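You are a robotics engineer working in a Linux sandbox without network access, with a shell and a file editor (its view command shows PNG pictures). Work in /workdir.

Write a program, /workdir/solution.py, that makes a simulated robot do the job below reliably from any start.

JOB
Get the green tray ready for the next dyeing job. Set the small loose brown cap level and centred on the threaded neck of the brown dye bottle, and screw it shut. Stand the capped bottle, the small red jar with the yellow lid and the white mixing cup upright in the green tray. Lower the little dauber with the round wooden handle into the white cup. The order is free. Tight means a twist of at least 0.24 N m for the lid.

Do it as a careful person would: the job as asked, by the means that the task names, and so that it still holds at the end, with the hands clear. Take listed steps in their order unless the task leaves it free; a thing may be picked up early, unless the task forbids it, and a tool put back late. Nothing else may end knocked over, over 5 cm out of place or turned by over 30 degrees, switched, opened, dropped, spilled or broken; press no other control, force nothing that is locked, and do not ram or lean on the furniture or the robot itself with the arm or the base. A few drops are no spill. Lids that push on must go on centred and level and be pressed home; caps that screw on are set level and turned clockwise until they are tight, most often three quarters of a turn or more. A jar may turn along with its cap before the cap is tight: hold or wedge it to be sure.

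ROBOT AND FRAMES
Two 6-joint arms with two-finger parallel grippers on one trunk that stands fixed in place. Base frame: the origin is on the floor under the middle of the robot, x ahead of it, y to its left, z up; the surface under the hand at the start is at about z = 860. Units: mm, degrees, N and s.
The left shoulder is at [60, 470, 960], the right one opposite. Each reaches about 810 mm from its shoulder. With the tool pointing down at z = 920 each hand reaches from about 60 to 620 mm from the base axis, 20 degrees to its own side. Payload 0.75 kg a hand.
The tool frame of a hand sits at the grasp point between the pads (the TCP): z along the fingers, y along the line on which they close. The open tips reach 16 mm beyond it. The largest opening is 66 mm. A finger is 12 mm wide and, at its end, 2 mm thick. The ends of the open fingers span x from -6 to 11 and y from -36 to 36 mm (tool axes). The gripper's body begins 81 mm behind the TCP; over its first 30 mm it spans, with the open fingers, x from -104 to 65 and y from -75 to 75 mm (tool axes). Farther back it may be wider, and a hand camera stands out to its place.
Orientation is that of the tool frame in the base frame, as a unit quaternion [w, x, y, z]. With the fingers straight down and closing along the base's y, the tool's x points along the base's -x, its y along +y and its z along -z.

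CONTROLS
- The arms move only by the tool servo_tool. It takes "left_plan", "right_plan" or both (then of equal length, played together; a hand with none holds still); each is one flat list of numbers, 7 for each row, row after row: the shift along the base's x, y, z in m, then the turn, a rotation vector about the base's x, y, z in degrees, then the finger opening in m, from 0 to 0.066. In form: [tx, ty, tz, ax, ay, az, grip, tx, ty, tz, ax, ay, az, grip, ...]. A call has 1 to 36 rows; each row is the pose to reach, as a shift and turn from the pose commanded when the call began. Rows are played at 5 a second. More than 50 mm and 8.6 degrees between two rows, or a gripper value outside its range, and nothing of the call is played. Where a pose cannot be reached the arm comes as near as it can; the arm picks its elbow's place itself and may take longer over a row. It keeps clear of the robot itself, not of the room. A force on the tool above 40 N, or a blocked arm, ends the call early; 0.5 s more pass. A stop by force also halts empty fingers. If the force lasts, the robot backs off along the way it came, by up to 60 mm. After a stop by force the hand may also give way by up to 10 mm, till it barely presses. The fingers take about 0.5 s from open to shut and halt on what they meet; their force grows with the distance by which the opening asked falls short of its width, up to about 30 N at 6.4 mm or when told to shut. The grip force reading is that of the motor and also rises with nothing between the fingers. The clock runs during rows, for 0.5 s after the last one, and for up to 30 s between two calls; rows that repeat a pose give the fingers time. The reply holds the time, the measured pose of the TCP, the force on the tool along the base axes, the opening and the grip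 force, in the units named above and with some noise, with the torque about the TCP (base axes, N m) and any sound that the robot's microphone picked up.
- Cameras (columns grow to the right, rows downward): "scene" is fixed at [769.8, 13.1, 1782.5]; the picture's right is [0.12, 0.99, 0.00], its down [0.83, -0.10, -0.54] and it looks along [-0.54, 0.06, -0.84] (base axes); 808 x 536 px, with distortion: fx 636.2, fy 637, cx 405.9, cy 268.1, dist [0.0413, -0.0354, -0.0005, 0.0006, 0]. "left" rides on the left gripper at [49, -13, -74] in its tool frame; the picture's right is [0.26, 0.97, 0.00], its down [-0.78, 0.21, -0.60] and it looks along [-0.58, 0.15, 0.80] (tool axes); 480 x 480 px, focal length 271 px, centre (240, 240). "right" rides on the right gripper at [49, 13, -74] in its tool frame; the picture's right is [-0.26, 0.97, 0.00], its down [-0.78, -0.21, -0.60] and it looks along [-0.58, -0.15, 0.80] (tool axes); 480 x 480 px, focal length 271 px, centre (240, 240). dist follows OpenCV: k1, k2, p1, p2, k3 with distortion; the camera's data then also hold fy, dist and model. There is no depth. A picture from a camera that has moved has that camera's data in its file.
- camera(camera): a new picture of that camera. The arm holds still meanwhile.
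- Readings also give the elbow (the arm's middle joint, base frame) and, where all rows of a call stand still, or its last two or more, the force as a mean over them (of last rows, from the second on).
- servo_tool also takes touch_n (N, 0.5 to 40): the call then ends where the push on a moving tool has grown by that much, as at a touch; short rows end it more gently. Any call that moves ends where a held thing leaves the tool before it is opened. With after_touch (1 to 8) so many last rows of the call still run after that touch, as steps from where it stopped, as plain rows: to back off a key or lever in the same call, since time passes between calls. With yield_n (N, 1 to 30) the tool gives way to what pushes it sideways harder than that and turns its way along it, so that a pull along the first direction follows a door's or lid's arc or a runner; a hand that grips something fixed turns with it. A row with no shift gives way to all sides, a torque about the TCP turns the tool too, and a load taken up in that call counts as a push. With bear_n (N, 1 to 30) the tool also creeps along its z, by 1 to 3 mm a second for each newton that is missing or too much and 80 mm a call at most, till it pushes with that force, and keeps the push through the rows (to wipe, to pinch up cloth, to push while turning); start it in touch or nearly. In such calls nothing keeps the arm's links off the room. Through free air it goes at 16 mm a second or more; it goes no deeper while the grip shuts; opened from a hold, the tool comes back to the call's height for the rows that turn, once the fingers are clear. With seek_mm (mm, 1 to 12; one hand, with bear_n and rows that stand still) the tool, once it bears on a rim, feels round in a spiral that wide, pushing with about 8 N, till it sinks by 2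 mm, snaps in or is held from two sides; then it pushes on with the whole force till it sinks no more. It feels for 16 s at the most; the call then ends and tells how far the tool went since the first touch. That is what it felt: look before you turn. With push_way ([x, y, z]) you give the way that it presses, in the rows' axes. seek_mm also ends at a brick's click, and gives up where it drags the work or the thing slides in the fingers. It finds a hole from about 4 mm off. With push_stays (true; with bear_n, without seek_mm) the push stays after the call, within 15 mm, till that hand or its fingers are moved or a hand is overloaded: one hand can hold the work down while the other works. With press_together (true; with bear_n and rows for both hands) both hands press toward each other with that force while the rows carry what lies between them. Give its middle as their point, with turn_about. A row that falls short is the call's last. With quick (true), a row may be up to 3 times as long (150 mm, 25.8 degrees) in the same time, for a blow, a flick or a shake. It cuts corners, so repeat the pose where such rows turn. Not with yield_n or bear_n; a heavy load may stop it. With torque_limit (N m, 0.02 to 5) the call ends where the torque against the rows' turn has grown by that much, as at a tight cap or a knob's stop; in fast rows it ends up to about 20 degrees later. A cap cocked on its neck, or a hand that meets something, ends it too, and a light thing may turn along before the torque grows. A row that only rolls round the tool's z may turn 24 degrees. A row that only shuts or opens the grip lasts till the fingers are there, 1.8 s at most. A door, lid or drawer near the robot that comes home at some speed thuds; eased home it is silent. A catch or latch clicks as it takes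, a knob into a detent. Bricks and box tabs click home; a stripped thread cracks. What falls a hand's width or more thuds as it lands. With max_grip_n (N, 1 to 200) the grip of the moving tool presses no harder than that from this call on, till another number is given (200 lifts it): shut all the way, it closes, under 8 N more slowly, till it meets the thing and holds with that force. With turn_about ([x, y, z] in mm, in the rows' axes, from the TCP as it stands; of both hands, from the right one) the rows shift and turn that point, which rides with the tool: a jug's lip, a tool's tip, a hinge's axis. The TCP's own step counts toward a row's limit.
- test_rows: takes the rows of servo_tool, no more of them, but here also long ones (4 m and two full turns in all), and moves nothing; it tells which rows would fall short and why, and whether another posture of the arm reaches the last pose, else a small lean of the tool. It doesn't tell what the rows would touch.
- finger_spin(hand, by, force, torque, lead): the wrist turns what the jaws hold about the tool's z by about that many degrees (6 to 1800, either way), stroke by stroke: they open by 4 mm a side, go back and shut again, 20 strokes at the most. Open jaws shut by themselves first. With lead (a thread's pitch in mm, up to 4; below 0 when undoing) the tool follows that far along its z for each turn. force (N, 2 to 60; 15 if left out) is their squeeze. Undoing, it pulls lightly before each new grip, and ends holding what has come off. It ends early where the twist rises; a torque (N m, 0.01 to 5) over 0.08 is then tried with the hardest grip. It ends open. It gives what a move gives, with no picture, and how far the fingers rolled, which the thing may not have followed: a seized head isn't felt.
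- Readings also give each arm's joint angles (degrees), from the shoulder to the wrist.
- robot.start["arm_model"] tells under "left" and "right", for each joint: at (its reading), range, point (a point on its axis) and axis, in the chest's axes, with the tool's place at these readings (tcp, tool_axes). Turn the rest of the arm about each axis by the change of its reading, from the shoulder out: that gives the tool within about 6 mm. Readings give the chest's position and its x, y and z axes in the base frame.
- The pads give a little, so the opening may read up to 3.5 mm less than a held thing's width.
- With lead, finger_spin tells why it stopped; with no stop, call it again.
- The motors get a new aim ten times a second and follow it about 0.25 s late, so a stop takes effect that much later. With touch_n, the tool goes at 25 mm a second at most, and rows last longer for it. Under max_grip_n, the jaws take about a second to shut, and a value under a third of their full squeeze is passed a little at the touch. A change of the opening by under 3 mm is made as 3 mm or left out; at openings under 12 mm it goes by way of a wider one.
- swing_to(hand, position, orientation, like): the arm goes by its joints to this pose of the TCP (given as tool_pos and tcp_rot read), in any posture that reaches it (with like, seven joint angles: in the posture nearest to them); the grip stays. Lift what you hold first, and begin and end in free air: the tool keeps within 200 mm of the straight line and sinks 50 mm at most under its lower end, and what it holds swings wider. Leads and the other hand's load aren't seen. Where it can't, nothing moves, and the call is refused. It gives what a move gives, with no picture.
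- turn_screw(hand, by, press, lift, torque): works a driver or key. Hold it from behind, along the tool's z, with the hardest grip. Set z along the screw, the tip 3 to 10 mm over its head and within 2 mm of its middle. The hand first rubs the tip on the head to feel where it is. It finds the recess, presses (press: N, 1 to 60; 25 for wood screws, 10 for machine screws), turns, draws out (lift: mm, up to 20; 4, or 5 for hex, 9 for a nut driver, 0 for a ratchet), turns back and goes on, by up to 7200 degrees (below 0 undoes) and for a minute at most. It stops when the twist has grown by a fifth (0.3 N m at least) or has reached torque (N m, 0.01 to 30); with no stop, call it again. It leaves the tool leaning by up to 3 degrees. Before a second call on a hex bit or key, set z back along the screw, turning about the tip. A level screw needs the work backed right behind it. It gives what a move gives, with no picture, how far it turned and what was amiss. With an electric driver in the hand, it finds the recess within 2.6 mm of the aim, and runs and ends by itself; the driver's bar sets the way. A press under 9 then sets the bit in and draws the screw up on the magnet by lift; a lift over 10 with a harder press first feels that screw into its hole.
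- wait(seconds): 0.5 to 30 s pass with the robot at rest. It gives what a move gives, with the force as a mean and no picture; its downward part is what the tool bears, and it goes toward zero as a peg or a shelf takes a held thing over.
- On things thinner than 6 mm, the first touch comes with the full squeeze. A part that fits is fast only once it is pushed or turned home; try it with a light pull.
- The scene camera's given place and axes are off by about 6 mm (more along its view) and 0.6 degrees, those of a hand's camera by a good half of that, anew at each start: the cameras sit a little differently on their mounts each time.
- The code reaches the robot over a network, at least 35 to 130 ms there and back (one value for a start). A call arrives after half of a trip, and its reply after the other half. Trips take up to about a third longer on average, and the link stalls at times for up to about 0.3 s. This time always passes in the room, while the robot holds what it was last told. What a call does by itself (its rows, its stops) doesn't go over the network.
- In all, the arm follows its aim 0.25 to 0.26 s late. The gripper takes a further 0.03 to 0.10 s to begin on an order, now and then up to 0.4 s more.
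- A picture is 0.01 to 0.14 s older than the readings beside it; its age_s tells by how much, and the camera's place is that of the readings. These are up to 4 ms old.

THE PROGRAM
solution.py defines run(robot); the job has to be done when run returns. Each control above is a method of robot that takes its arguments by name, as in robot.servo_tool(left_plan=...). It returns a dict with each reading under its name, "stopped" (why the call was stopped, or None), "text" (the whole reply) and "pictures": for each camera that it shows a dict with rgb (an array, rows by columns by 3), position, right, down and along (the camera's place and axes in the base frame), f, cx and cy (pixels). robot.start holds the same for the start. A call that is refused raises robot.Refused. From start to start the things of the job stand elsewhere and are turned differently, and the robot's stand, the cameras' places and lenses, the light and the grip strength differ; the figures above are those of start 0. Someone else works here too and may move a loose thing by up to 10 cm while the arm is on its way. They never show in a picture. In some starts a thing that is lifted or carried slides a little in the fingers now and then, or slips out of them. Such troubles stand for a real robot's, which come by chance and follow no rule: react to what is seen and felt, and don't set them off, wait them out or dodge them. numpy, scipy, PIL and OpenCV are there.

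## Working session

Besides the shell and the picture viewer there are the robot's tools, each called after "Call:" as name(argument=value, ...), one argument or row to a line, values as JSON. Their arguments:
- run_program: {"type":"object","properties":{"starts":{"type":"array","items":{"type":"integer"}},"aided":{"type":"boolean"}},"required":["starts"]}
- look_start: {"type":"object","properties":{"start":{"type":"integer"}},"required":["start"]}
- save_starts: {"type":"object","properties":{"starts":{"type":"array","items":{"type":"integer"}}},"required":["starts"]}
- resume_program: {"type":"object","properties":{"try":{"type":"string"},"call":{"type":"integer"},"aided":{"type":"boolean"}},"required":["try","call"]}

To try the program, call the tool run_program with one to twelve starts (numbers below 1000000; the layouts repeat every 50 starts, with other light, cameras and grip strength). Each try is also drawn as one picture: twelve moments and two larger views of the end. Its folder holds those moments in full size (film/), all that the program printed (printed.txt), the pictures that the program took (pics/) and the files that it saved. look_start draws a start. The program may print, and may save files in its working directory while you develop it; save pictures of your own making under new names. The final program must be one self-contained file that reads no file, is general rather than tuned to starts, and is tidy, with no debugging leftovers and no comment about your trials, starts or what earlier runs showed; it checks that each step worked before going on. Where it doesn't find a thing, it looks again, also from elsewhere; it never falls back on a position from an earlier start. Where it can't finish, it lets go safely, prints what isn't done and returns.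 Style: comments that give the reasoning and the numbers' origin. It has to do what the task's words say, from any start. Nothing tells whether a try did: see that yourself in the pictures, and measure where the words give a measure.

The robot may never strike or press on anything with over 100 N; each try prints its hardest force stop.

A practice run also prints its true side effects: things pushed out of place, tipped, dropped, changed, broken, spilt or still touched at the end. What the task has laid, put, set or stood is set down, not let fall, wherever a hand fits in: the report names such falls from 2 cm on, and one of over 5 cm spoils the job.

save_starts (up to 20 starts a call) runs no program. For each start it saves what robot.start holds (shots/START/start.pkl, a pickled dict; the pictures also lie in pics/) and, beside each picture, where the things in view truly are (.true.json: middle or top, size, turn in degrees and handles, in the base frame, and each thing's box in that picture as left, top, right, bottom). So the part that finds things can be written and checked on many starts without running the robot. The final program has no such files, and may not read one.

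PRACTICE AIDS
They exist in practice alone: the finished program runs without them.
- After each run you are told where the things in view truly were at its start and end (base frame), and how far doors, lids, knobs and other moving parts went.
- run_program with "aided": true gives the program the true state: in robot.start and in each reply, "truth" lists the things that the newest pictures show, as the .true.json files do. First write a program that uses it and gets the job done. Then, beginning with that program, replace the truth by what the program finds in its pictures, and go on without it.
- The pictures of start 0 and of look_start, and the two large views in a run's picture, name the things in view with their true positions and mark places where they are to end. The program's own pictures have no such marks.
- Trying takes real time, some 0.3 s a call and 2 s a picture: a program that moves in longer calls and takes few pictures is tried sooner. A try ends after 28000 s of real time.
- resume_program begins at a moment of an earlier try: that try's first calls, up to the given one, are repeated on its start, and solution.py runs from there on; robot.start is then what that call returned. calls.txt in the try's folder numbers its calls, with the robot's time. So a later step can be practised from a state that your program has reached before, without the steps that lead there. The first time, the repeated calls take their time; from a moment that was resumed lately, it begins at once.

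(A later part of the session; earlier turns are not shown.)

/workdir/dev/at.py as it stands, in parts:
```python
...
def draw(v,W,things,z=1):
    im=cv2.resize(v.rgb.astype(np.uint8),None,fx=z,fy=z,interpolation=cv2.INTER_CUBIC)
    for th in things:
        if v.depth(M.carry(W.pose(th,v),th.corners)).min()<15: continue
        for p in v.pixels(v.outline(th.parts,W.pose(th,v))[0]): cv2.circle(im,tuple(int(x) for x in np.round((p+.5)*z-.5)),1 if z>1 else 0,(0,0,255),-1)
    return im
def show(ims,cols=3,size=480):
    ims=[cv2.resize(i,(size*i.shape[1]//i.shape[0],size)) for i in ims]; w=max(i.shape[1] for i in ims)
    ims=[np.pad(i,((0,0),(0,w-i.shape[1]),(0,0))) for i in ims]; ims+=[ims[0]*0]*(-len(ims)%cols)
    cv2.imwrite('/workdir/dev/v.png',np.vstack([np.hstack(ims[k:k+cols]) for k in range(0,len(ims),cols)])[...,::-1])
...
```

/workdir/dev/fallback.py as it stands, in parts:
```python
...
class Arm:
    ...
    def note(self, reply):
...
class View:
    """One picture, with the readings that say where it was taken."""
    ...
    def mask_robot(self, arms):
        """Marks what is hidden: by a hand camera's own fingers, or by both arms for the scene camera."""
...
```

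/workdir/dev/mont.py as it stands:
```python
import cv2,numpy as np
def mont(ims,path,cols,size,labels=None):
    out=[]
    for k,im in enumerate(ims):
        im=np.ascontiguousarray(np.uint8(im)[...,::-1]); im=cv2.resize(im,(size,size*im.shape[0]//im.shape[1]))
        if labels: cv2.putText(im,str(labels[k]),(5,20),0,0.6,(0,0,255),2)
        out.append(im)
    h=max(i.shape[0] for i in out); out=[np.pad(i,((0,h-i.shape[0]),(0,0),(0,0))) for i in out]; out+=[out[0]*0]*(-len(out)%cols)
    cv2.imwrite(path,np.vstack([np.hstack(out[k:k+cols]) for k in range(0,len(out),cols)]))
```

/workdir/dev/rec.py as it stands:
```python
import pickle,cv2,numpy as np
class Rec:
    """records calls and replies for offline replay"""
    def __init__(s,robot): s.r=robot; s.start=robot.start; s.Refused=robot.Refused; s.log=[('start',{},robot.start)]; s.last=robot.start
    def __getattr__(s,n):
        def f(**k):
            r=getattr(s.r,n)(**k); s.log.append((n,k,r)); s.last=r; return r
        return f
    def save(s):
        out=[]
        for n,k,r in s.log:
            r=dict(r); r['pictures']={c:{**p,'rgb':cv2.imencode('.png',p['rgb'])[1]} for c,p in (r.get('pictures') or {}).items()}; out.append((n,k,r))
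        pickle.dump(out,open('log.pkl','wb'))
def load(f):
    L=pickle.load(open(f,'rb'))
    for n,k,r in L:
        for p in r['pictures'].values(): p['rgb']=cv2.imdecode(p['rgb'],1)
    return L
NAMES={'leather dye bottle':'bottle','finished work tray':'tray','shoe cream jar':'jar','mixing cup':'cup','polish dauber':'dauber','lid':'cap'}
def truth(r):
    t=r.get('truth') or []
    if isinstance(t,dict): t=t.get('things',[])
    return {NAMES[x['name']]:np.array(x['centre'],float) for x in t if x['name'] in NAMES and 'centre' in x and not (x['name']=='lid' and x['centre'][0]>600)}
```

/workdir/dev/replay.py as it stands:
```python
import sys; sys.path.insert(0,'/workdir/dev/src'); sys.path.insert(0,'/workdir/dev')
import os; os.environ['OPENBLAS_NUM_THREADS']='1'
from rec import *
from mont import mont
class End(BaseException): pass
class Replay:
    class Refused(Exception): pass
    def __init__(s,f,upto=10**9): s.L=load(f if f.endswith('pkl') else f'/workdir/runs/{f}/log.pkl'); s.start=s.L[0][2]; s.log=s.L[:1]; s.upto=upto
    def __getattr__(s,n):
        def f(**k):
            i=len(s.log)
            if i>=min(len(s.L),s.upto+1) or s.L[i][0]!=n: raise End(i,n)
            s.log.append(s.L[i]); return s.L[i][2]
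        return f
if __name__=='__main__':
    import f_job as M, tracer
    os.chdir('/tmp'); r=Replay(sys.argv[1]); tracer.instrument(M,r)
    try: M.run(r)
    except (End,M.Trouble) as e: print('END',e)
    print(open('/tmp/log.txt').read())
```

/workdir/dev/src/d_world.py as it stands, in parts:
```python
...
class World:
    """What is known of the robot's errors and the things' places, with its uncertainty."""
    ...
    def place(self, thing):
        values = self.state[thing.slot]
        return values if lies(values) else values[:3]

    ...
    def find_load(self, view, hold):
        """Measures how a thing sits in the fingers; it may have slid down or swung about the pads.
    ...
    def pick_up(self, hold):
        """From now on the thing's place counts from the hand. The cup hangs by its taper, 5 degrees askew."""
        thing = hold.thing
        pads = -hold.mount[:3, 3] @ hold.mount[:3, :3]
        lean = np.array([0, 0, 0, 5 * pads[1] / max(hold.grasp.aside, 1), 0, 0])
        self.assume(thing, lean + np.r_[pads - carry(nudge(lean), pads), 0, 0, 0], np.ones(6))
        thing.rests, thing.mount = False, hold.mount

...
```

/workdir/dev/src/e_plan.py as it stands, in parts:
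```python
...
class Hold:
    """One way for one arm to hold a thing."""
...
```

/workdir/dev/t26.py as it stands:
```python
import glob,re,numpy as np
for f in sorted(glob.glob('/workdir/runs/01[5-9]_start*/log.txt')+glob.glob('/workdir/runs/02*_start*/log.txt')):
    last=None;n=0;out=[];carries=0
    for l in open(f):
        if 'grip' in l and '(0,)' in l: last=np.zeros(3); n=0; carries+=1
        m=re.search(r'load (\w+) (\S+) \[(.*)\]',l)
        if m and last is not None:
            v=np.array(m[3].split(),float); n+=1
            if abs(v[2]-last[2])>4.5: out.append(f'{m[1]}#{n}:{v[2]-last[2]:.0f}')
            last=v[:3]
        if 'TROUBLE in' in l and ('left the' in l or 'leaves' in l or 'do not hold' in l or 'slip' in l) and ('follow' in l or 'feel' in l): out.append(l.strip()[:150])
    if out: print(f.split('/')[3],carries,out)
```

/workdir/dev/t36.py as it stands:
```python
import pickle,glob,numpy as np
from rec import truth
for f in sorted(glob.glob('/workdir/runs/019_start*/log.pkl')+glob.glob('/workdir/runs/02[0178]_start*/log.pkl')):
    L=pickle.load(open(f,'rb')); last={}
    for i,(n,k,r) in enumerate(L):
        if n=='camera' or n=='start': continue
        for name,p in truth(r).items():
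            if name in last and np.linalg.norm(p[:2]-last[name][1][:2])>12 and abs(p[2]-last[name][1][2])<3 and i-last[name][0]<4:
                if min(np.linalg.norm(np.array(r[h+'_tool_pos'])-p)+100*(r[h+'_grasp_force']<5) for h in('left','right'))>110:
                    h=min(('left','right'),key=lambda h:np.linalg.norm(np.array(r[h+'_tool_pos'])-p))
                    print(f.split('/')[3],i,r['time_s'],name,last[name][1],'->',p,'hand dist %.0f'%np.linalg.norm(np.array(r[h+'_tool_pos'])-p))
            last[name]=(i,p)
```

```bash
cd /workdir && grep -v "settle\|neck\|roll " runs/032_start12/log.txt | cut -c1-190 | sed -n 1,200p
```

```text
[3] find tray True [ 451. -134.  860.] [ 455. -119.  872.] [0.71, 0.7]
[25] find tray True [ 447.1 -128.3  860. ] [ 455. -119.  872.] [0.67, 0.67]
[25] find cup True [ 314.8 -301.   860. ] [ 316. -301.  898.] [0.58, 0.31]
[25] find jar True [550.4 118.6 860. ] [553. 118. 890.] [0.5, 0.29]
[25] find bottle True [454.  175.1 860. ] [456. 174. 924.] [0.44, 0.18]
[25] find dauber True [ 336.2 -141.5  860. ] [ 338. -141.  895.] [0.51, 0.12]
[25] find cap True [308.3 -19.6 860. ] [310. -19. 868.] [0.57, 0.21]
[25] STEP ('cup', 'right', 0, (0, 0), array([ 453.5, -195.1,  863. ]), 2, np.float64(967.0002311208962))
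[27]   look ('cup', array([ 316.5, -300.1,  860. ]), array([ 316., -301.,  898.]))
[30]   look ('cup', array([ 316.5, -300.1,  860. ]), array([ 316., -301.,  898.]))
[32]   grip right (0,) 3.4 [ 331.1 -329.   923.     0.3    0.     0.1]
[35]   load cup 0.36 [-3.8 -7.3 -1.7 -6.1 -1.1]
[37]   load cup 0.36 [-3.5 -7.6 -3.4 -6.2 -0. ]
[39]   load cup 0.39 [-3.6 -7.5 -3.4 -5.   0.2]
[41]   load cup 0.37 [-3.6 -7.4 -3.3 -4.9  0.3]
[43]   load cup 0.35 [-4.1 -7.1 -2.4 -5.2  0.2]
[45]   load cup 0.41 [-4.3 -7.  -1.6 -5.5 -0.5]
[47]   load cup 0.41 [-3.9 -7.3 -3.8 -6.5 -0.5]
[54]   lower [ 0.5  0.4 11.7  0.4  0.2 -0. ] F [-12.4  -7.5   1.3] [ 453. -192.  903.]
[55]   grip right (22,) 22.0 [ 470.5 -214.4  927.6    0.3    0.2    0. ]
[57]   look ('cup', array([ 451.8, -192. ,  863. ]), array([ 452., -193.,  902.]))
[57] STEP ('dauber', 'right', 0, (0, 0), array([ 451.8, -192. ,  870. ]), 5, np.float64(1014.0001951153519))
[59]   look ('dauber', array([ 337.3, -140.6,  860. ]), array([ 338., -141.,  895.]))
[63]   look ('dauber', array([ 337.3, -140.6,  860. ]), array([ 338., -141.,  895.]))
[66]   grip right (0,) 19.4 [ 338.1 -139.7  915.8    0.3    0.1   -0.1]
[67] TROUBLE in follow the right arm did not arrive: stopped in row 7 (right hand): the held thing left the tool; the commanded pose is now the measured one
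[68]   grip right (27,) 27.0 [ 339.1 -139.1  976.3   -0.7    0.1    0. ]
[71] find tray True [ 451. -131.  860.] [ 455. -119.  872.] [0.61, 0.6]
[93] find tray True [ 446.4 -127.5  860. ] [ 455. -119.  872.] [0.64, 0.63]
[93] find cup True [ 451.4 -193.1  863. ] [ 452. -193.  902.] [0.52, 0.24]
[93] find jar True [551.9 119.4 860. ] [553. 118. 890.] [0.5, 0.3]
[93] find bottle True [454.1 175.8 860. ] [456. 174. 924.] [0.45, 0.17]
[93] find dauber True [ 362.1 -179.2  880.4   96.5   17.     0. ] [ 369. -215.  875.] [0.4, 0.4]
[93] find cap True [308.3 -19.3 860. ] [310. -19. 868.] [0.58, 0.23]
[93] STEP ('dauber', 'right', 60, (12, 0), array([ 315., -180.,  860.]), 15, np.float64(939.0))
[95]   look ('dauber', array([ 361.2, -179.8,  878.4,   95.6,   25.9,    0. ]), array([ 369., -215.,  875.]))
[98]   look ('dauber', array([ 361.2, -179.8,  878.4,   95.6,   25.9,    0. ]), array([ 369., -215.,  875.]))
[100] TROUBLE in follow the right arm did not arrive: stopped in row 4 (right hand): the force on the tool passed its limit at 40 N (the readings are from after the stop); the commanded pose
[103] find tray True [ 457. -117.  860.] [ 462. -106.  872.] [0.61, 0.6]
[125] find tray True [ 453.1 -115.1  860. ] [ 462. -106.  872.] [0.61, 0.6]
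[125] find cup True [ 455.4 -180.5  863. ] [ 459. -181.  902.] [0.52, 0.24]
[125] find jar True [548.7 117.2 860. ] [553. 118. 890.] [0.51, 0.29]
[125] find bottle True [452.1 171.8 860. ] [456. 174. 924.] [0.45, 0.14]
[125] find dauber True [ 358.  -179.9  880.4   92.1   33.5    0. ] [ 373. -213.  875.] [0.44, 0.37]
[125] find cap True [306.3 -19.1 860. ] [310. -19. 868.] [0.58, 0.22]
[125] STEP ('dauber', 'right', 60, (0, 0), array([ 315., -180.,  860.]), 16, np.float64(939.0))
[127]   look ('dauber', array([ 359.6, -179.6,  878.7,   92.8,   37.9,    0. ]), array([ 373., -213.,  875.]))
[130]   look ('dauber', array([ 359.6, -179.6,  878.7,   92.8,   37.9,    0. ]), array([ 373., -213.,  875.]))
[132] TROUBLE in follow the right arm did not arrive: stopped in row 3 (right hand): the force on the tool passed its limit at 40 N (the readings are from after the stop); the commanded pose
[135] find tray True [ 460. -104.  860.] [465. -94. 872.] [0.61, 0.61]
[157] find tray True [ 458.1 -103.   860. ] [465. -94. 872.] [0.6, 0.6]
[157] find cup True [ 459.7 -169.   863. ] [ 462. -168.  902.] [0.52, 0.27]
[157] find jar True [550.7 118.  860. ] [553. 118. 890.] [0.51, 0.31]
[157] find bottle True [453.1 173.  860. ] [456. 174. 924.] [0.45, 0.24]
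[157] find dauber True [ 359.5 -180.9  880.4   92.1   33.5    0. ] [ 373. -213.  875.] [0.44, 0.37]
[157] find cap True [308.2 -19.7 860. ] [310. -19. 868.] [0.58, 0.21]
[157] STEP ('dauber', 'right', 60, (12, 0), array([ 310., -180.,  860.]), 14, np.float64(939.0))
[159]   look ('dauber', array([ 360.5, -179.8,  878.5,   93. ,   37.2,    0. ]), array([ 373., -213.,  875.]))
[162]   look ('dauber', array([ 360.5, -179.8,  878.5,   93. ,   37.2,    0. ]), array([ 373., -213.,  875.]))
[165]   grip right (0,) 20.1 [ 378.9 -229.   876.7   24.9  110.9  -34.7]
[173]   lower [ 1.6  0.8 38.3  0.8  0.  -0. ] F [ 0.3 -3.7  8.4] [ 319. -175.  898.]
[174]   grip right (30,) 30.0 [ 304.1 -185.3  929.3   58.9    0.2   -0. ]
[179] find tray True [ 463. -100.  860.] [466. -93. 872.] [0.45, 0.39]
[201] find tray True [ 456.9 -103.6  860. ] [466. -93. 872.] [0.65, 0.56]
[201] find cup True [ 460.6 -168.7  863. ] [ 463. -168.  902.] [0.52, 0.25]
[201] find jar True [549.6 117.7 860. ] [553. 118. 890.] [0.5, 0.3]
[201] find bottle True [453.  172.2 860. ] [456. 174. 924.] [0.44, 0.18]
[201] find dauber True [ 323.2 -169.8  860. ] [ 325. -170.  895.] [0.51, 0.13]
[201] find cap True [307.8 -19.4 860. ] [310. -19. 868.] [0.59, 0.23]
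[201] STEP ('dauber', 'right', 6, (0, 0), array([ 460.7, -167.9,  870. ]), 6, np.float64(1017.0013399541513))
[203]   look ('dauber', array([ 322.9, -169.2,  860. ]), array([ 325., -170.,  895.]))
[206]   look ('dauber', array([ 322.9, -169.2,  860. ]), array([ 325., -170.,  895.]))
[208]   grip right (0,) 19.4 [ 322.1 -170.   916.3    6.1   -0.4   -0.1]
[211]   load dauber 0.43 [ 1.5 -0.   1.  -0.1 -0.4]
[213]   load dauber 0.37 [ 1.2 -0.   2.3 -0.3 -1.5]
[215]   load dauber 0.4 [ 1.3 -0.1  1.8 -0.3 -1.1]
[217]   load dauber 0.43 [ 1.4 -0.1  1.4 -0.3 -0.8]
[219]   load dauber 0.35 [ 1.1 -0.1  2.5 -0.4 -1.7]
[225]   lower [-0.1  0.4 11.9  0.4 -0.  -0. ] F [-7.4 -5.4 -0.8] [ 463. -169.  904.]
[226]   grip right (27,) 25.5 [ 460.  -168.1  924.6    6.3   -0.2    0.1]
[228]   look ('dauber', array([ 458.9, -169.6,  870. ]), array([ 462., -171.,  903.]))
[228] STEP ('bottle', 'left', 42, (0, 0), array([ 335., -160.,  860.]), 14, np.float64(972.0001128447683))
[231]   look ('bottle', array([454.8, 173.7, 860. ]), array([456., 174., 924.]))
[234]   look ('bottle', array([454.8, 173.7, 860. ]), array([456., 174., 924.]))
[236]   grip left (0,) 48.6 [454.3 173.3 929.6  41.9  -0.2   0.1]
[239]   load bottle 0.31 [-0.3  0.1 -0.2 -0.2  0.4]
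[241]   load bottle 0.32 [-0.3  0.2 -0.2 -0.2  0.4]
[243]   load bottle 0.31 [-0.3  0.2 -0.2 -0.1  0.4]
[245]   load bottle 0.33 [-0.3  0.3 -0.2 -0.1  0.4]
[247]   load bottle 0.32 [-0.3  0.3 -0.2 -0.2  0.4]
[249]   load bottle 0.29 [-0.3  0.2 -0.2 -0.1  0.4]
[251]   load bottle 0.29 [-0.3  0.3 -0.2 -0.1  0.4]
[253]   load bottle 0.29 [-0.3  0.3 -0.2 -0.   0.4]
[255]   load bottle 0.29 [-0.2  0.4 -0.2 -0.   0.4]
[263]   lower [-0.3 -0.7  9.2  0.5  0.1  0.2] F [-6.6 11.7  0.7] [ 335. -161.  924.]
[264]   grip left (66.0,) 65.7 [ 334.5 -161.   927.3   42.3    0.1    0. ]
[266]   look ('bottle', array([ 334.7, -161. ,  860. ]), array([ 335., -161.,  924.]))
[266] STEP ('jar', 'left', 36, (0, 0), array([462.6, -13.2, 863. ]), 9, np.float64(937.998141075085))
[268]   look ('jar', array([551.2, 118. , 860. ]), array([553., 118., 890.]))
[271]   look ('jar', array([551.2, 118. , 860. ]), array([553., 118., 890.]))
[273]   grip left (0,) 50.5 [550.3 118.  893.7  36.    0.1   0.4]
[276]   load jar 0.36 [ 2.2  0.1 -3.1 -0.1  0.5]
[278]   load jar 0.36 [ 2.3  0.2 -3.2 -0.3  0.5]
[280]   load jar 0.35 [ 2.3  0.3 -3.2 -0.2  0.6]
[282]   load jar 0.35 [ 2.1  0.4 -3.1 -0.2  0.5]
[284]   load jar 0.35 [ 2.3  0.4 -3.2 -0.2  0.6]
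[291]   lower [ 0.3 -1.  10.1  0.2  0.1  0.2] F [-0.7 -0.3  1.7] [463. -13. 894.]
[292]   grip left (66.0,) 65.7 [461.7 -13.2 897.5  36.5   0.    0.2]
[294]   look ('jar', array([462. , -14.2, 863. ]), array([463., -14., 894.]))
[294] STEP ('right', 0)
[297]   look ('cap', array([307.6, -18.3, 860. ]), array([310., -19., 868.]))
[300]   look ('cap', array([307.6, -18.3, 860. ]), array([310., -19., 868.]))
[302]   grip right (0,) 28.1 [306.3 -18.8 879.2   0.1   0.1  -0.2]
[307]   load cap 0.42 [ 1.2 -0.2 -5.1  0.2  1.4]
[307]   look ('bottle', array([ 334.6, -160.3,  860. ]), array([ 335., -161.,  924.]))
[309]   load cap 0.39 [ 1.2 -0.2 -5.4  0.1  2.8]
[320]   lower [ 0.1  0.2  3.7  0.5 -0.1 -0. ] F [-0.5  0.5  5.9] [ 335. -161.  987.]
[321]   grip right (46,) 46.4 [ 333.8 -160.6 1001.4    0.4   -0.1    0.1]
[323]   look ('cap', array([ 333.9, -161.4,  976.5]), array([ 335., -162.,  986.]))
[323] STEP ('right', 0)
[328]   look ('bottle', array([ 334.8, -162.2,  860. ]), array([ 335., -162.,  924.]))
[331]   look ('bottle', array([ 334.8, -162.2,  860. ]), array([ 335., -162.,  924.]))
[333]   grip left (0,) 48.6 [ 334.6 -161.8  930.3   78.     0.4   -0.2]
[336]   look ('cap', array([ 334.2, -163.1,  974. ]), array([ 336., -162.,  987.]))
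[340]   look ('cap', array([ 334.2, -163.1,  974. ]), array([ 336., -162.,  987.]))
[343]   grip right (0,) 28.1 [ 332.8 -163.   994.7    0.2 -155.1   -0.2]
[345]   grip right (40,) 39.9 [ 333.6 -162.6  994.1    0.3   24.6   -0.1]
[347]   grip right (0,) 27.7 [ 333.8 -162.6  993.8    0.2 -155.    -0. ]
[349]   grip right (46,) 46.0 [ 332.  -160.4  993.     0.4  -64.9   -0.2]
[351]   look ('cap', array([ 330.5, -161. ,  971. ]), array([ 332., -162.,  984.]))
[353]   grip left (66.0,) 66.1 [ 333.6 -163.1  930.4   78.1    0.7   -0.1]
[354] STEP ('bottle', 'right', 18, (0, 0), array([463.4, -91.4, 863. ]), 13, np.float64(1010.9985975265749))
[359]   look ('bottle', array([ 333.3, -159. ,  860. ]), array([ 335., -159.,  924.]))
[362]   look ('bottle', array([ 333.3, -159. ,  860. ]), array([ 335., -159.,  924.]))
[364]   grip right (0,) 49.0 [ 332.6 -159.4  930.2   18.     0.    -0.1]
[366] TROUBLE in follow the right arm did not arrive: stopped in row 4 (right hand): the held thing left the tool; the commanded pose is now the measured one
[367]   grip right (66.0,) 65.7 [ 329.9 -161.4 1013.1   18.3   -0.1   -0.1]
[370] find tray True [ 460. -103.  860.] [466. -93. 872.] [0.61, 0.57]
[392] find tray True [ 459.  -101.8  860. ] [466. -93. 872.] [0.6, 0.56]
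[392] find cup True [ 456.7 -170.4  863. ] [ 461. -170.  902.] [0.47, 0.25]
[392] find jar True [459.9 -13.9 863. ] [463. -14. 894.] [0.52, 0.3]
[392] find bottle True [ 328.8 -172.2  860. ] [ 332. -173.  924.] [0.41, 0.17]
[392] find dauber True [ 456.7 -170.4  870. ] [ 462. -171.  903.] [0.45, 0.41]
[392] find cap True [ 328.9 -173.   976. ] [ 332. -173.  984.] [0.54, 0.2]
[392] STEP ('bottle', 'right', 18, (0, 0), array([462.6, -91.3, 863. ]), 9, np.float64(974.9988076404959))
[394]   look ('bottle', array([ 330.8, -171.5,  860. ]), array([ 332., -173.,  924.]))
[397]   look ('bottle', array([ 330.8, -171.5,  860. ]), array([ 332., -173.,  924.]))
[399]   grip right (0,) 49.8 [ 330.1 -172.1  929.7   17.9   -0.2   -0.1]
[402]   load bottle 0.35 [ 2.3 -0.1 -2.6  0.4  0.6]
[404]   load bottle 0.39 [ 2.2 -0.1 -2.5  0.4  0.6]
[406]   load bottle 0.39 [ 2.2 -0.1 -2.5  0.4  0.6]
[408]   load bottle 0.36 [ 2.2 -0.1 -2.4  0.4  0.6]
[410]   load bottle 0.35 [ 2.2 -0.  -2.4  0.4  0.6]
[418]   lower [ 1.1  1.   9.5  0.6 -0.1  0. ] F [-7.8 -7.6 -0.3] [464. -93. 928.]
[419]   grip right (66.0,) 65.7 [461.4 -91.3 932.8  18.6   0.1  -0.2]
[421]   look ('bottle', array([463.3, -91.2, 863. ]), array([464., -93., 928.]))
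[423] find tray True [ 460. -106.  860.] [466. -93. 872.] [0.56, 0.51]
[445] find tray True [ 458.  -103.7  860. ] [466. -93. 872.] [0.57, 0.48]
[445] find cup True [ 458.9 -171.3  863. ] [ 461. -170.  902.] [0.45, 0.3]
[445] find jar True [462.1 -14.9 863. ] [463. -13. 894.] [0.5, 0.29]
[445] find bottle True [463.1 -93.8 863. ] [464. -93. 928.] [0.41, 0.2]
[445] find dauber True [ 461.5 -170.8  870. ] [ 462. -171.  903.] [0.42, 0.38]
[445] find cap True [462.2 -93.4 979. ] [464. -93. 988.] [0.52, 0.23]
```

View /workdir/runs/032_start12/film.png

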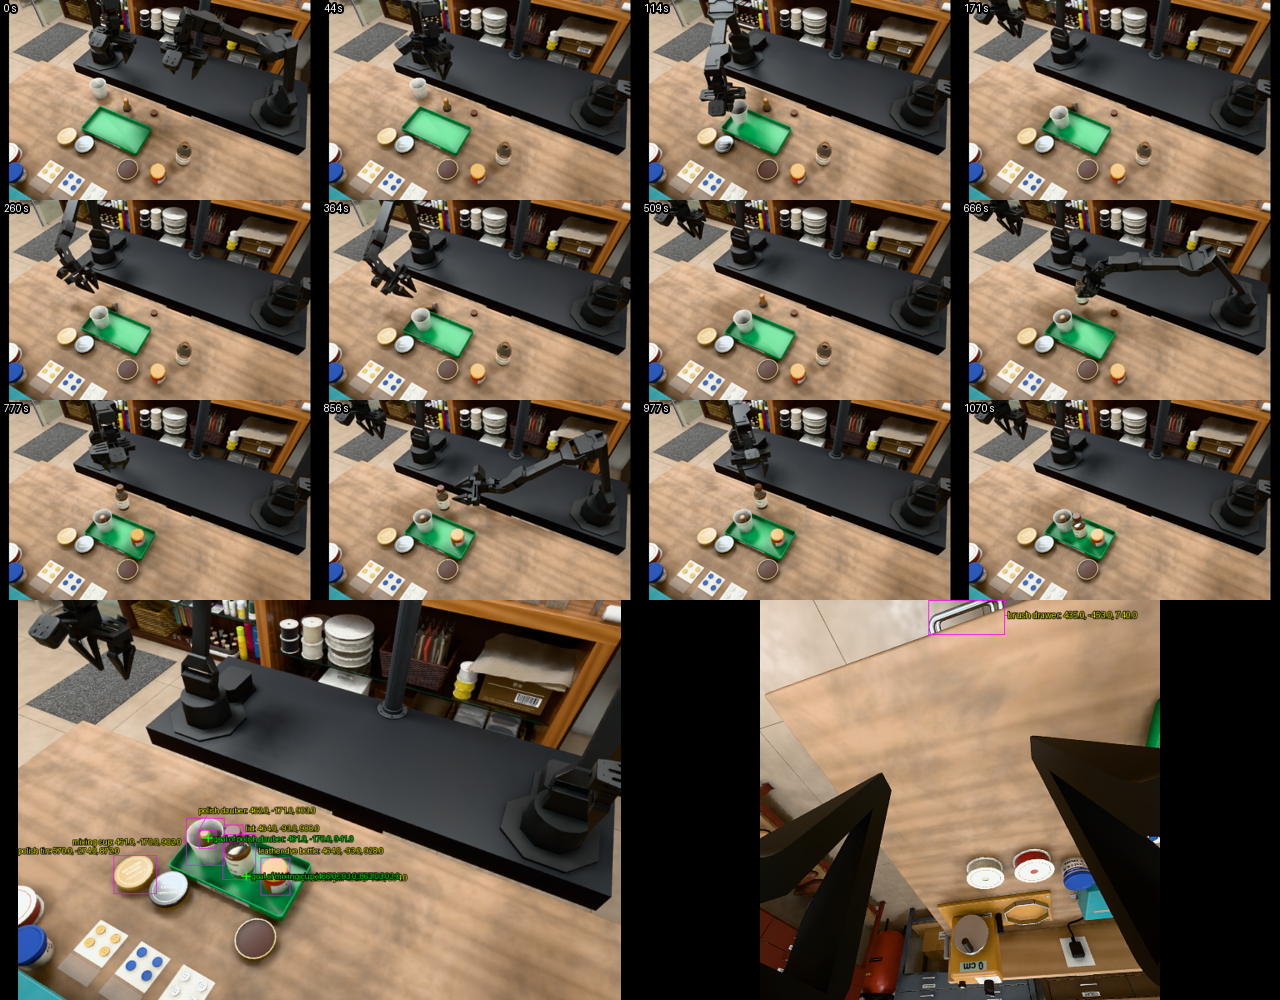

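```bash
cd /workdir && cat runs/031_start12/pics/251_left.json | tr -d ' \n'; echo; cat > dev/t40.py <<'E'
from at import *
from f_job import *
import pickle,json
name='032_start12'
r=Replay(name); arms={s:Arm(r,s) for s in('left','right')}; W=World(list(arms.values()))
c=[c for c in pickle.load(open(f'/workdir/runs/{name}/loads.pkl','rb')) if c['thing']=='jar'][0]
a=arms['left']; a.note([x[2] for x in r.L[:c['call']] if a.side+'_plan' in x[1]][-1]); th=W.jar
P=r.L[c['call']][2]['pictures']['left']; print({k:v for k,v in P.items() if k!='rgb'},c['tilt'])
W.state=c['state'].copy(); W.prior=W.state.copy(); W.covariance=c['cov']; h=Hold(a,th,c['tilt'],c['hand']); W.pick_up(h)
ims=[]
for n in (251,253,255,257,259):
    P=dict(P); P['rgb']=cv2.imread(f'/workdir/runs/031_start12/pics/{n}_left.png')[...,::-1]
    v=View(P,a); v.place(np.r_[W.state[W.slots[a.side]],np.zeros(6)]); v.mask_robot([])
    W.find_load(v,h); print(n,round(h.score,2),W.state[th.slot]); ims.append(draw(v,W,[th],2))
show(ims)
E
dev/py dev/t40.py
```

```text
{"position":[476.5,159.0,962.8],"right":[0.3456,0.9102,-0.2283],"down":[0.2857,0.1297,0.9495],"along":[0.8938,-0.3934,-0.2152],"f":271.2,"cx":240.0,"cy":240.0,"age_s":0.028}
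python3.13: can't open file '/workdir/dev/dev/t40.py': [Errno 2] No such file or directory
```

View /workdir/dev/v.png

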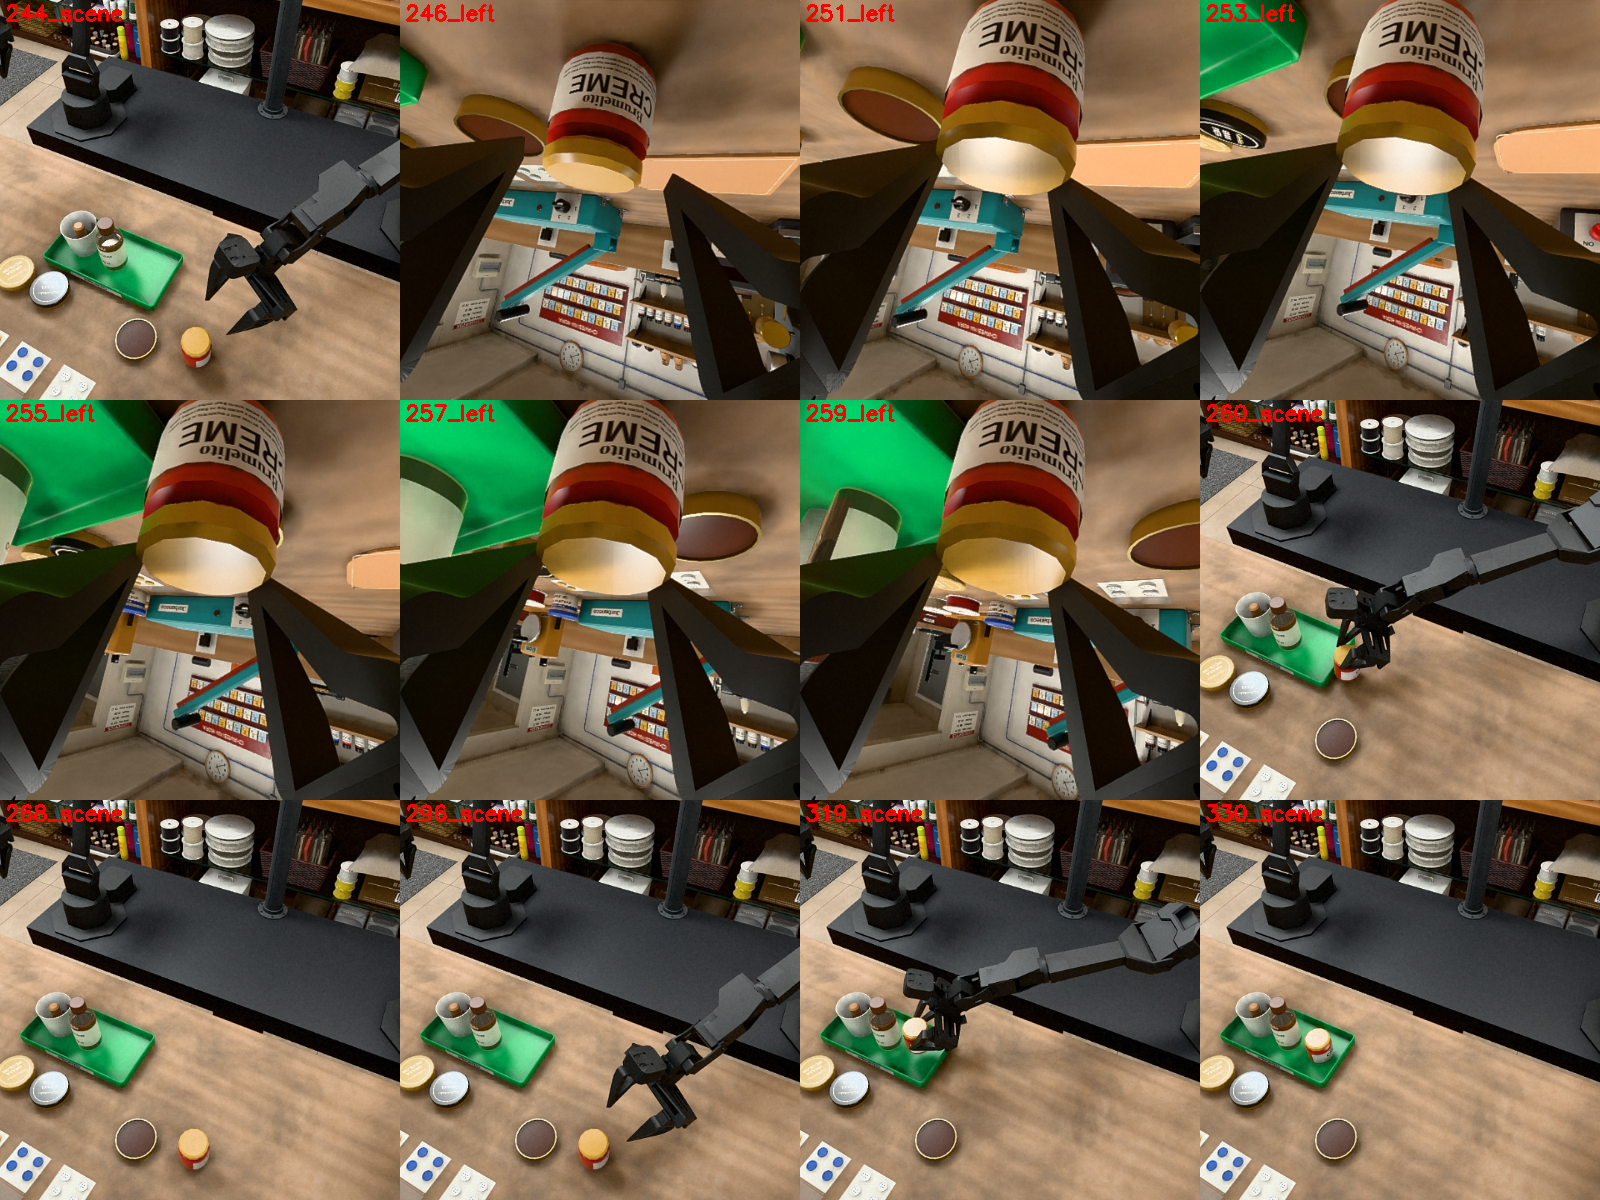

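```bash
cd /workdir && dev/py t40.py; python3 - <<'E'
import json
for n in (246,251,253,255,257,259): print(n,json.load(open(f'/workdir/runs/031_start12/pics/{n}_left.json'))['position'])
E
```

```text
{'position': array([476.9, 157.2, 972.3]), 'right': array([ 0.3,  0.9, -0.2]), 'down': array([0.4, 0.1, 0.9]), 'along': array([ 0.9, -0.4, -0.3]), 'f': 271.2, 'cx': 240.0, 'cy': 240.0, 'age_s': 0.041} 36
251 0.22 [-1.7 -0.1 -5.9  0.1 -2.   0. ]
253 0.22 [-0.9 -0.1 -7.   0.3 -0.6  0. ]
255 0.28 [-2.5 -0.2 -5.   0.4 -1.7 -0. ]
257 0.26 [-1.4 -0.3 -5.9  0.3 -1.8 -0. ]
259 0.24 [-12.6  -0.6 -23.8  -0.1   7.3  -0. ]
246 [456.2, 173.2, 958.2]
251 [476.5, 159.0, 962.8]
253 [460.0, 120.7, 976.9]
255 [434.1, 90.7, 971.6]
257 [416.5, 55.5, 970.9]
259 [392.1, 19.0, 970.8]
```

```bash
cd /workdir && sed -i "s/h=Hold(a,th,c\['tilt'\]/h=Hold(a,th,42/" dev/t40.py && dev/py t40.py
```

```text
{'position': array([476.9, 157.2, 972.3]), 'right': array([ 0.3,  0.9, -0.2]), 'down': array([0.4, 0.1, 0.9]), 'along': array([ 0.9, -0.4, -0.3]), 'f': 271.2, 'cx': 240.0, 'cy': 240.0, 'age_s': 0.041} 36
251 0.22 [-6.  -0.2 -1.1 -0.1  1.3 -0. ]
253 0.26 [-3.2 -0.1 -1.9 -0.  -4.6 -0. ]
255 0.29 [ 2.4 -0.2 -5.2 -0.  -8.5 -0. ]
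257 0.27 [ -1.6  -0.3 -32.2   0.1  -5.6   0. ]
259 0.35 [ -1.6  -0.4 -32.3  -0.1  -5.7   0. ]
```

View /workdir/dev/v.png

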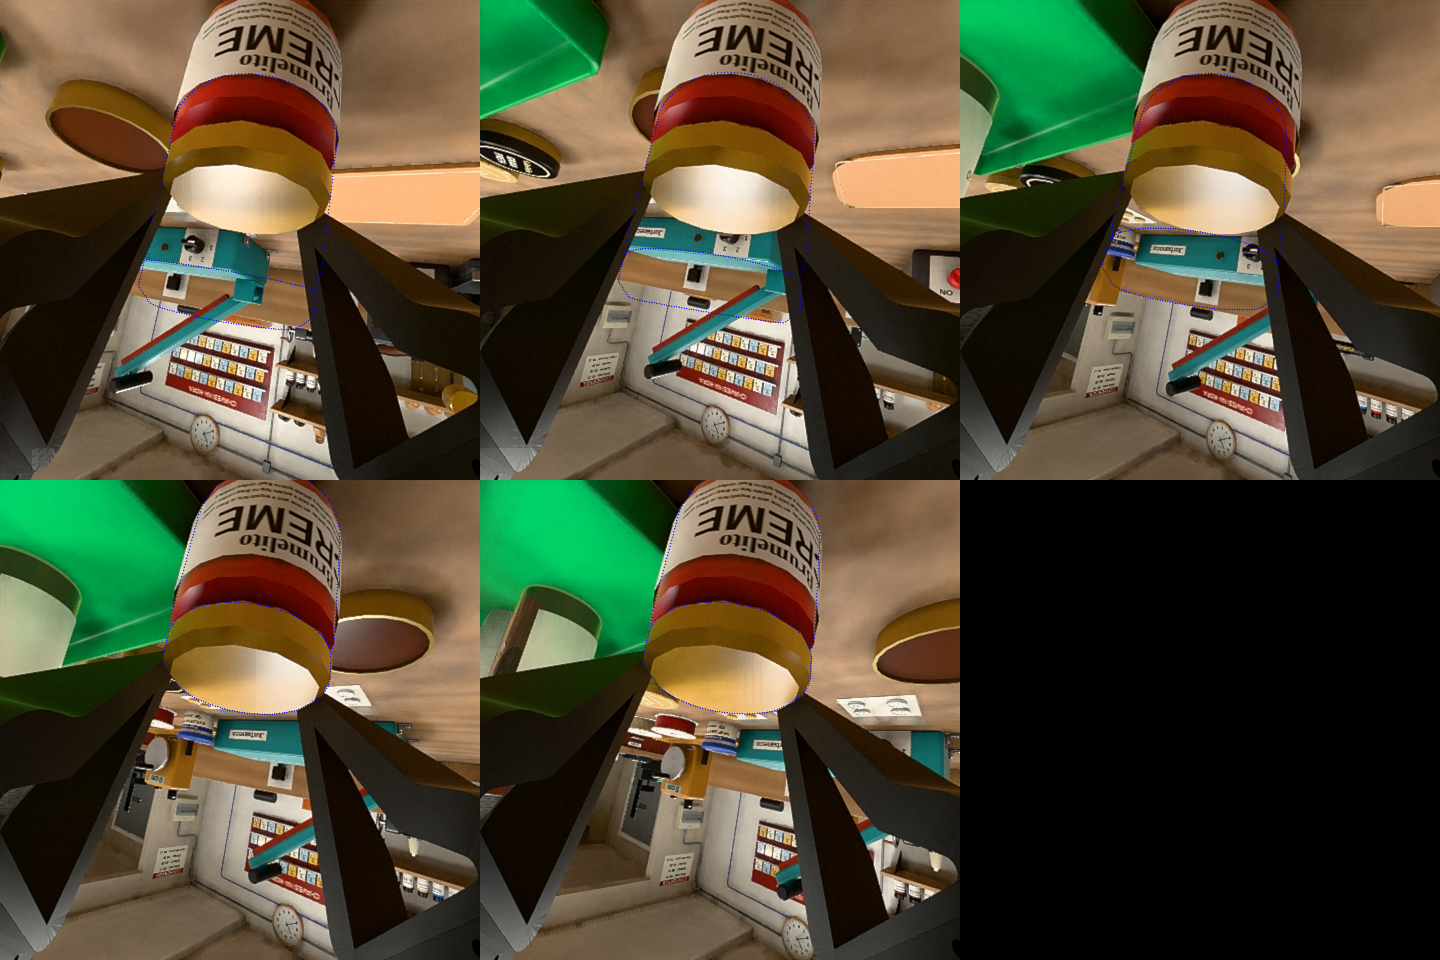

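```bash
cd /workdir && dev/py t26.py | cut -c1-260 | tail -30; dev/py t36.py | tail -22 | cut -c1-200; sed -n '/^SHAPES/,/^LEANS/p;/^COLOURS/,/^}/p' dev/src/b_shape.py; ls runs/*/loads.pkl | wc -l
```

```text
015_start5 2 ['cup#1:-24', 'cup#2:8', 'cup#3:-5']
015_start7 4 ['cup#1:-8', 'cup#3:-8']
016_start5 8 ['cup#1:-6']
016_start7 7 ['cup#1:-6']
017_start5 8 ['dauber#1:-5']
017_start9 9 ['cup#1:-7', 'cup#4:-5']
019_start3 8 ['jar#1:-26', 'jar#2:-7', 'cup#1:-6']
019_start4 7 ['cup#1:-7', 'dauber#1:-21', 'jar#5:-7']
019_start5 6 ['cup#1:-6']
019_start9 8 ['cup#2:-6']
020_start10 9 ['cup#1:-11', 'cup#3:7', 'bottle#2:-5']
020_start6 11 ['cup#1:-6', 'dauber#3:-5']
021_start14 10 ['cup#1:-5']
021_start17 3 ['[98] TROUBLE in follow the right arm did not arrive: stopped in row 10 (right hand): the held thing left the tool; the commanded pose is now the measu']
021_start18 9 ['cup#1:-5', 'jar#1:-6']
021_start19 11 ['jar#2:-16', '[66] TROUBLE in follow the right arm did not arrive: stopped in row 4 (right hand): the held thing left the tool; the commanded pose is now the measur', 'cup#1:-8', 'cup#3:-5']
021_start3 10 ['cup#1:-7', 'bottle#4:-27']
021_start4 9 ['bottle#2:-7']
023_start17 14 ['[276] TROUBLE in follow the right arm did not arrive: stopped in row 5 (right hand): the held thing left the tool; the commanded pose is now the measu']
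024_start8 1 ['[33] TROUBLE in feel_load the fingers are 6 mm apart: they do not hold the cup']
024_start9 9 ['jar#1:-5']
026_start12 2 ['[62] TROUBLE in follow the right arm did not arrive: stopped in row 9 (right hand): the held thing left the tool; the commanded pose is now the measur']
026_start9 11 ['cup#1:-5']
027_start21 11 ['[103] TROUBLE in follow the right arm did not arrive: stopped in row 6 (right hand): the held thing left the tool; the commanded pose is now the measu', 'bottle#1:-5', '[304] TROUBLE in follow the left arm did not arrive: stopped in row 6 (lef
027_start22 11 ['cup#1:-8', 'dauber#1:-6']
027_start25 10 ['bottle#2:-7']
028_start28 9 ['dauber#1:-19']
028_start29 9 ['cup#1:-8', 'bottle#1:-11']
028_start30 11 ['[87] TROUBLE in feel_load the fingers are 35 mm apart: they do not hold the bottle', '[126] TROUBLE in follow the right arm did not arrive: stopped in row 4 (right hand): the held thing left the tool; the commanded pose is now the measu', 'bot
028_start31 9 ['cup#1:-6']
019_start4 26 86.2 jar [451.  31. 890.] -> [459.  87. 890.] hand dist 120
020_start6 26 86.9 jar [417. 145. 890.] -> [474. 141. 890.] hand dist 114
020_start6 28 89.9 jar [474. 141. 890.] -> [497. 139. 890.] hand dist 210
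021_start18 114 225.0 jar [448.  16. 890.] -> [497. -14. 890.] hand dist 106
027_start20 29 84.6 cup [ 237. -383.  898.] -> [ 252. -309.  898.] hand dist 94
027_start24 62 143.4 cup [ 237. -179.  898.] -> [ 300. -186.  898.] hand dist 85
028_start29 59 144.0 cup [ 255. -237.  898.] -> [ 320. -243.  898.] hand dist 87
SHAPES = {
    'tray': [(rounded_box((61.2, 126.5, 0), (64.8, 129.2, 25)), ('green',))],
    'cup': [(lathe((27.8, 0), (36, 75)), ('white',)), (lathe((33.5, 75.1)), ())],
    'jar': [(lathe((23.8, 0), (25.8, 4), (25.8, 43), (24.2, 49.3)), ('red', 'paper', 'mint')),
            (lathe((25.2, 49.3), (25.2, 56.3), (21.6, 60)), ('yellow',))],
    'bottle': [(lathe((24.3, 2), (24.3, 18.4)), ('dye', 'moss')),
               (lathe((26.3, 18.4), (26.3, 71.6)), ('paper', 'mint', 'dye', 'moss')),
               (lathe((26.3, 71.6), (26.3, 85.2)), ('brown', 'dye', 'glass')),
               *COLLAR],
    'dauber': [(lathe((18.3, 0), (18.3, 16.3)), ('felt',)),
               (lathe((10.8, 16.3), (10.8, 66.3), (7.2, 70)), ('beech',))],
    'cap': [(lathe((14.9, 0), (14.9, 15.5)), ('brown',)), (lathe((14.7, 15.6)), ('plum', 'brown'))],
    'neck': COLLAR,
}

# How far from upright a thing's axis is when it has fallen over; cup and dauber taper.
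LEANS = {'cup': [84], 'jar': [90], 'bottle': [90], 'dauber': [98], 'cap': [90]}
COLOURS = {
    'bench': ((0.25, -0.02, -0.04), (-0.6, 0.06, 0.1), (0.15, 0.035, 0.045)),
    'white': ((0.6, -0.22, -0.22), (-0.4, -0.12, -0.1), (0.15, 0.05, 0.05)),
    'paper': ((0.45, -0.15, -0.14), (-0.4, -0.07, -0.05), (0.15, 0.04, 0.045)),
    'red': ((-0.1, 0.4, 0.0), (-1.7, 1.3, 0.6), (0.3, 0.18, 0.25)),
    'yellow': ((0.5, -0.12, -0.08), (-0.8, 0.17, 1.35), (0.13, 0.06, 0.12)),
    'felt': ((-0.4, -0.02, -0.1), (-1.4, 0.17, 0.08), (0.15, 0.06, 0.07)),
    'beech': ((0.3, 0.03, 0.02), (-1.2, 0.27, 0.95), (0.15, 0.045, 0.1)),
    'brown': ((-0.8, 0.26, 0.25), (-1.8, 0.48, 0.9), (0.2, 0.07, 0.16)),
    'plum': ((0.2, -0.03, -0.19), (-0.9, 0.4, 0.13), (0.15, 0.05, 0.06)),
    'dye': ((-0.6, 0.04, 0.12), (-1.5, 0.08, 0.35), (0.2, 0.06, 0.1)),
    'glass': ((-0.3, -0.03, -0.02), (-1.0, 0.02, 0.1), (0.15, 0.05, 0.07)),
    # Paper and dye in the tray's green glow.
    'mint': ((0.25, -0.19, -0.09), (-0.25, -0.23, 0.02), (0.15, 0.04, 0.04)),
    'moss': ((-0.85, -0.45, 0.4), (-1.35, -0.85, 0.7), (0.15, 0.12, 0.08)),
}
54
```

```bash
cd /workdir && cat > dev/t41.py <<'E'
"""collects all in-hand pictures with the true drop -> dev/loadset.pkl"""
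from replay import *
import pickle,glob
out=[]
for f in sorted(glob.glob('/workdir/runs/*/loads.pkl')):
    name=f.split('/')[3]
    if int(name[:3])<19: continue
    try: C=pickle.load(open(f,'rb')); L=pickle.load(open(f.replace('loads','log'),'rb'))
    except Exception as e: print(name,e); continue
    for c in C:
        s=c['side']; i=c['call']
        if len(c['state'])!=108: continue
        moves=[k for k in range(1,i) if s+'_plan' in L[k][1]]
        g=max(k for k in moves if L[k][2][s+'_width']<L[max(m for m in [0]+moves if m<k)][2][s+'_width']-4)
        def tr(k0,n):
            for k in range(k0,-1,-1):
                t=truth(L[k][2])
                if n in t: return t[n],k
            return None,None
        t1,k1=tr(i,c['thing']); t0,k0=tr(g,c['thing'])
        if t1 is None or t0 is None or k1!=i: drop=None
        else: drop=(t0[2]-L[g][2][s+'_tool_pos'][2])-(t1[2]-L[moves[-1]][2][s+'_tool_pos'][2])
        slim=lambda r:{k:v for k,v in r.items() if k not in('pictures','truth','text')}
        out.append(dict(c,run=name,g=g,drop=drop,start=slim(L[0][2]),reply=slim(L[moves[-1]][2]),pic=L[i][2]['pictures'][s]))
pickle.dump(out,open('/workdir/dev/loadset.pkl','wb'))
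import collections
print(len(out),collections.Counter((c['thing'],None if c['drop'] is None else c['drop']>12) for c in out))
for c in out:
    if c['drop'] is not None and c['drop']>9: print(c['run'],c['call'],c['thing'],c['tilt'],round(c['drop']),end='; ')
E
dev/py t41.py
```

```text
1006 Counter({('bottle', np.False_): 307, ('jar', np.False_): 245, ('cup', np.False_): 179, ('dauber', np.False_): 150, ('cap', np.False_): 100, ('jar', np.True_): 11, ('dauber', np.True_): 10, ('bottle', np.True_): 4})
019_start3 38 jar 6 28; 019_start3 41 jar 6 35; 019_start3 43 jar 6 38; 019_start3 45 jar 6 38; 019_start3 47 jar 6 38; 019_start3 49 jar 6 38; 019_start3 51 jar 6 38; 019_start4 89 dauber 0 18; 019_start4 92 dauber 0 18; 019_start4 94 dauber 0 17; 019_start4 96 dauber 0 17; 019_start4 98 dauber 0 16; 020_start8 166 bottle 18 23; 020_start8 168 bottle 18 23; 021_start19 37 jar 6 17; 021_start19 40 jar 6 16; 021_start19 42 jar 6 16; 021_start19 44 jar 6 16; 021_start3 245 bottle 30 22; 021_start3 248 bottle 30 22; 028_start28 100 dauber 6 20; 028_start28 103 dauber 6 21; 028_start28 106 dauber 6 21; 028_start28 108 dauber 6 21; 028_start28 110 dauber 6 21; 028_start29 154 bottle 0 10; 028_start29 157 bottle 0 10; 028_start29 159 bottle 0 11; 
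```

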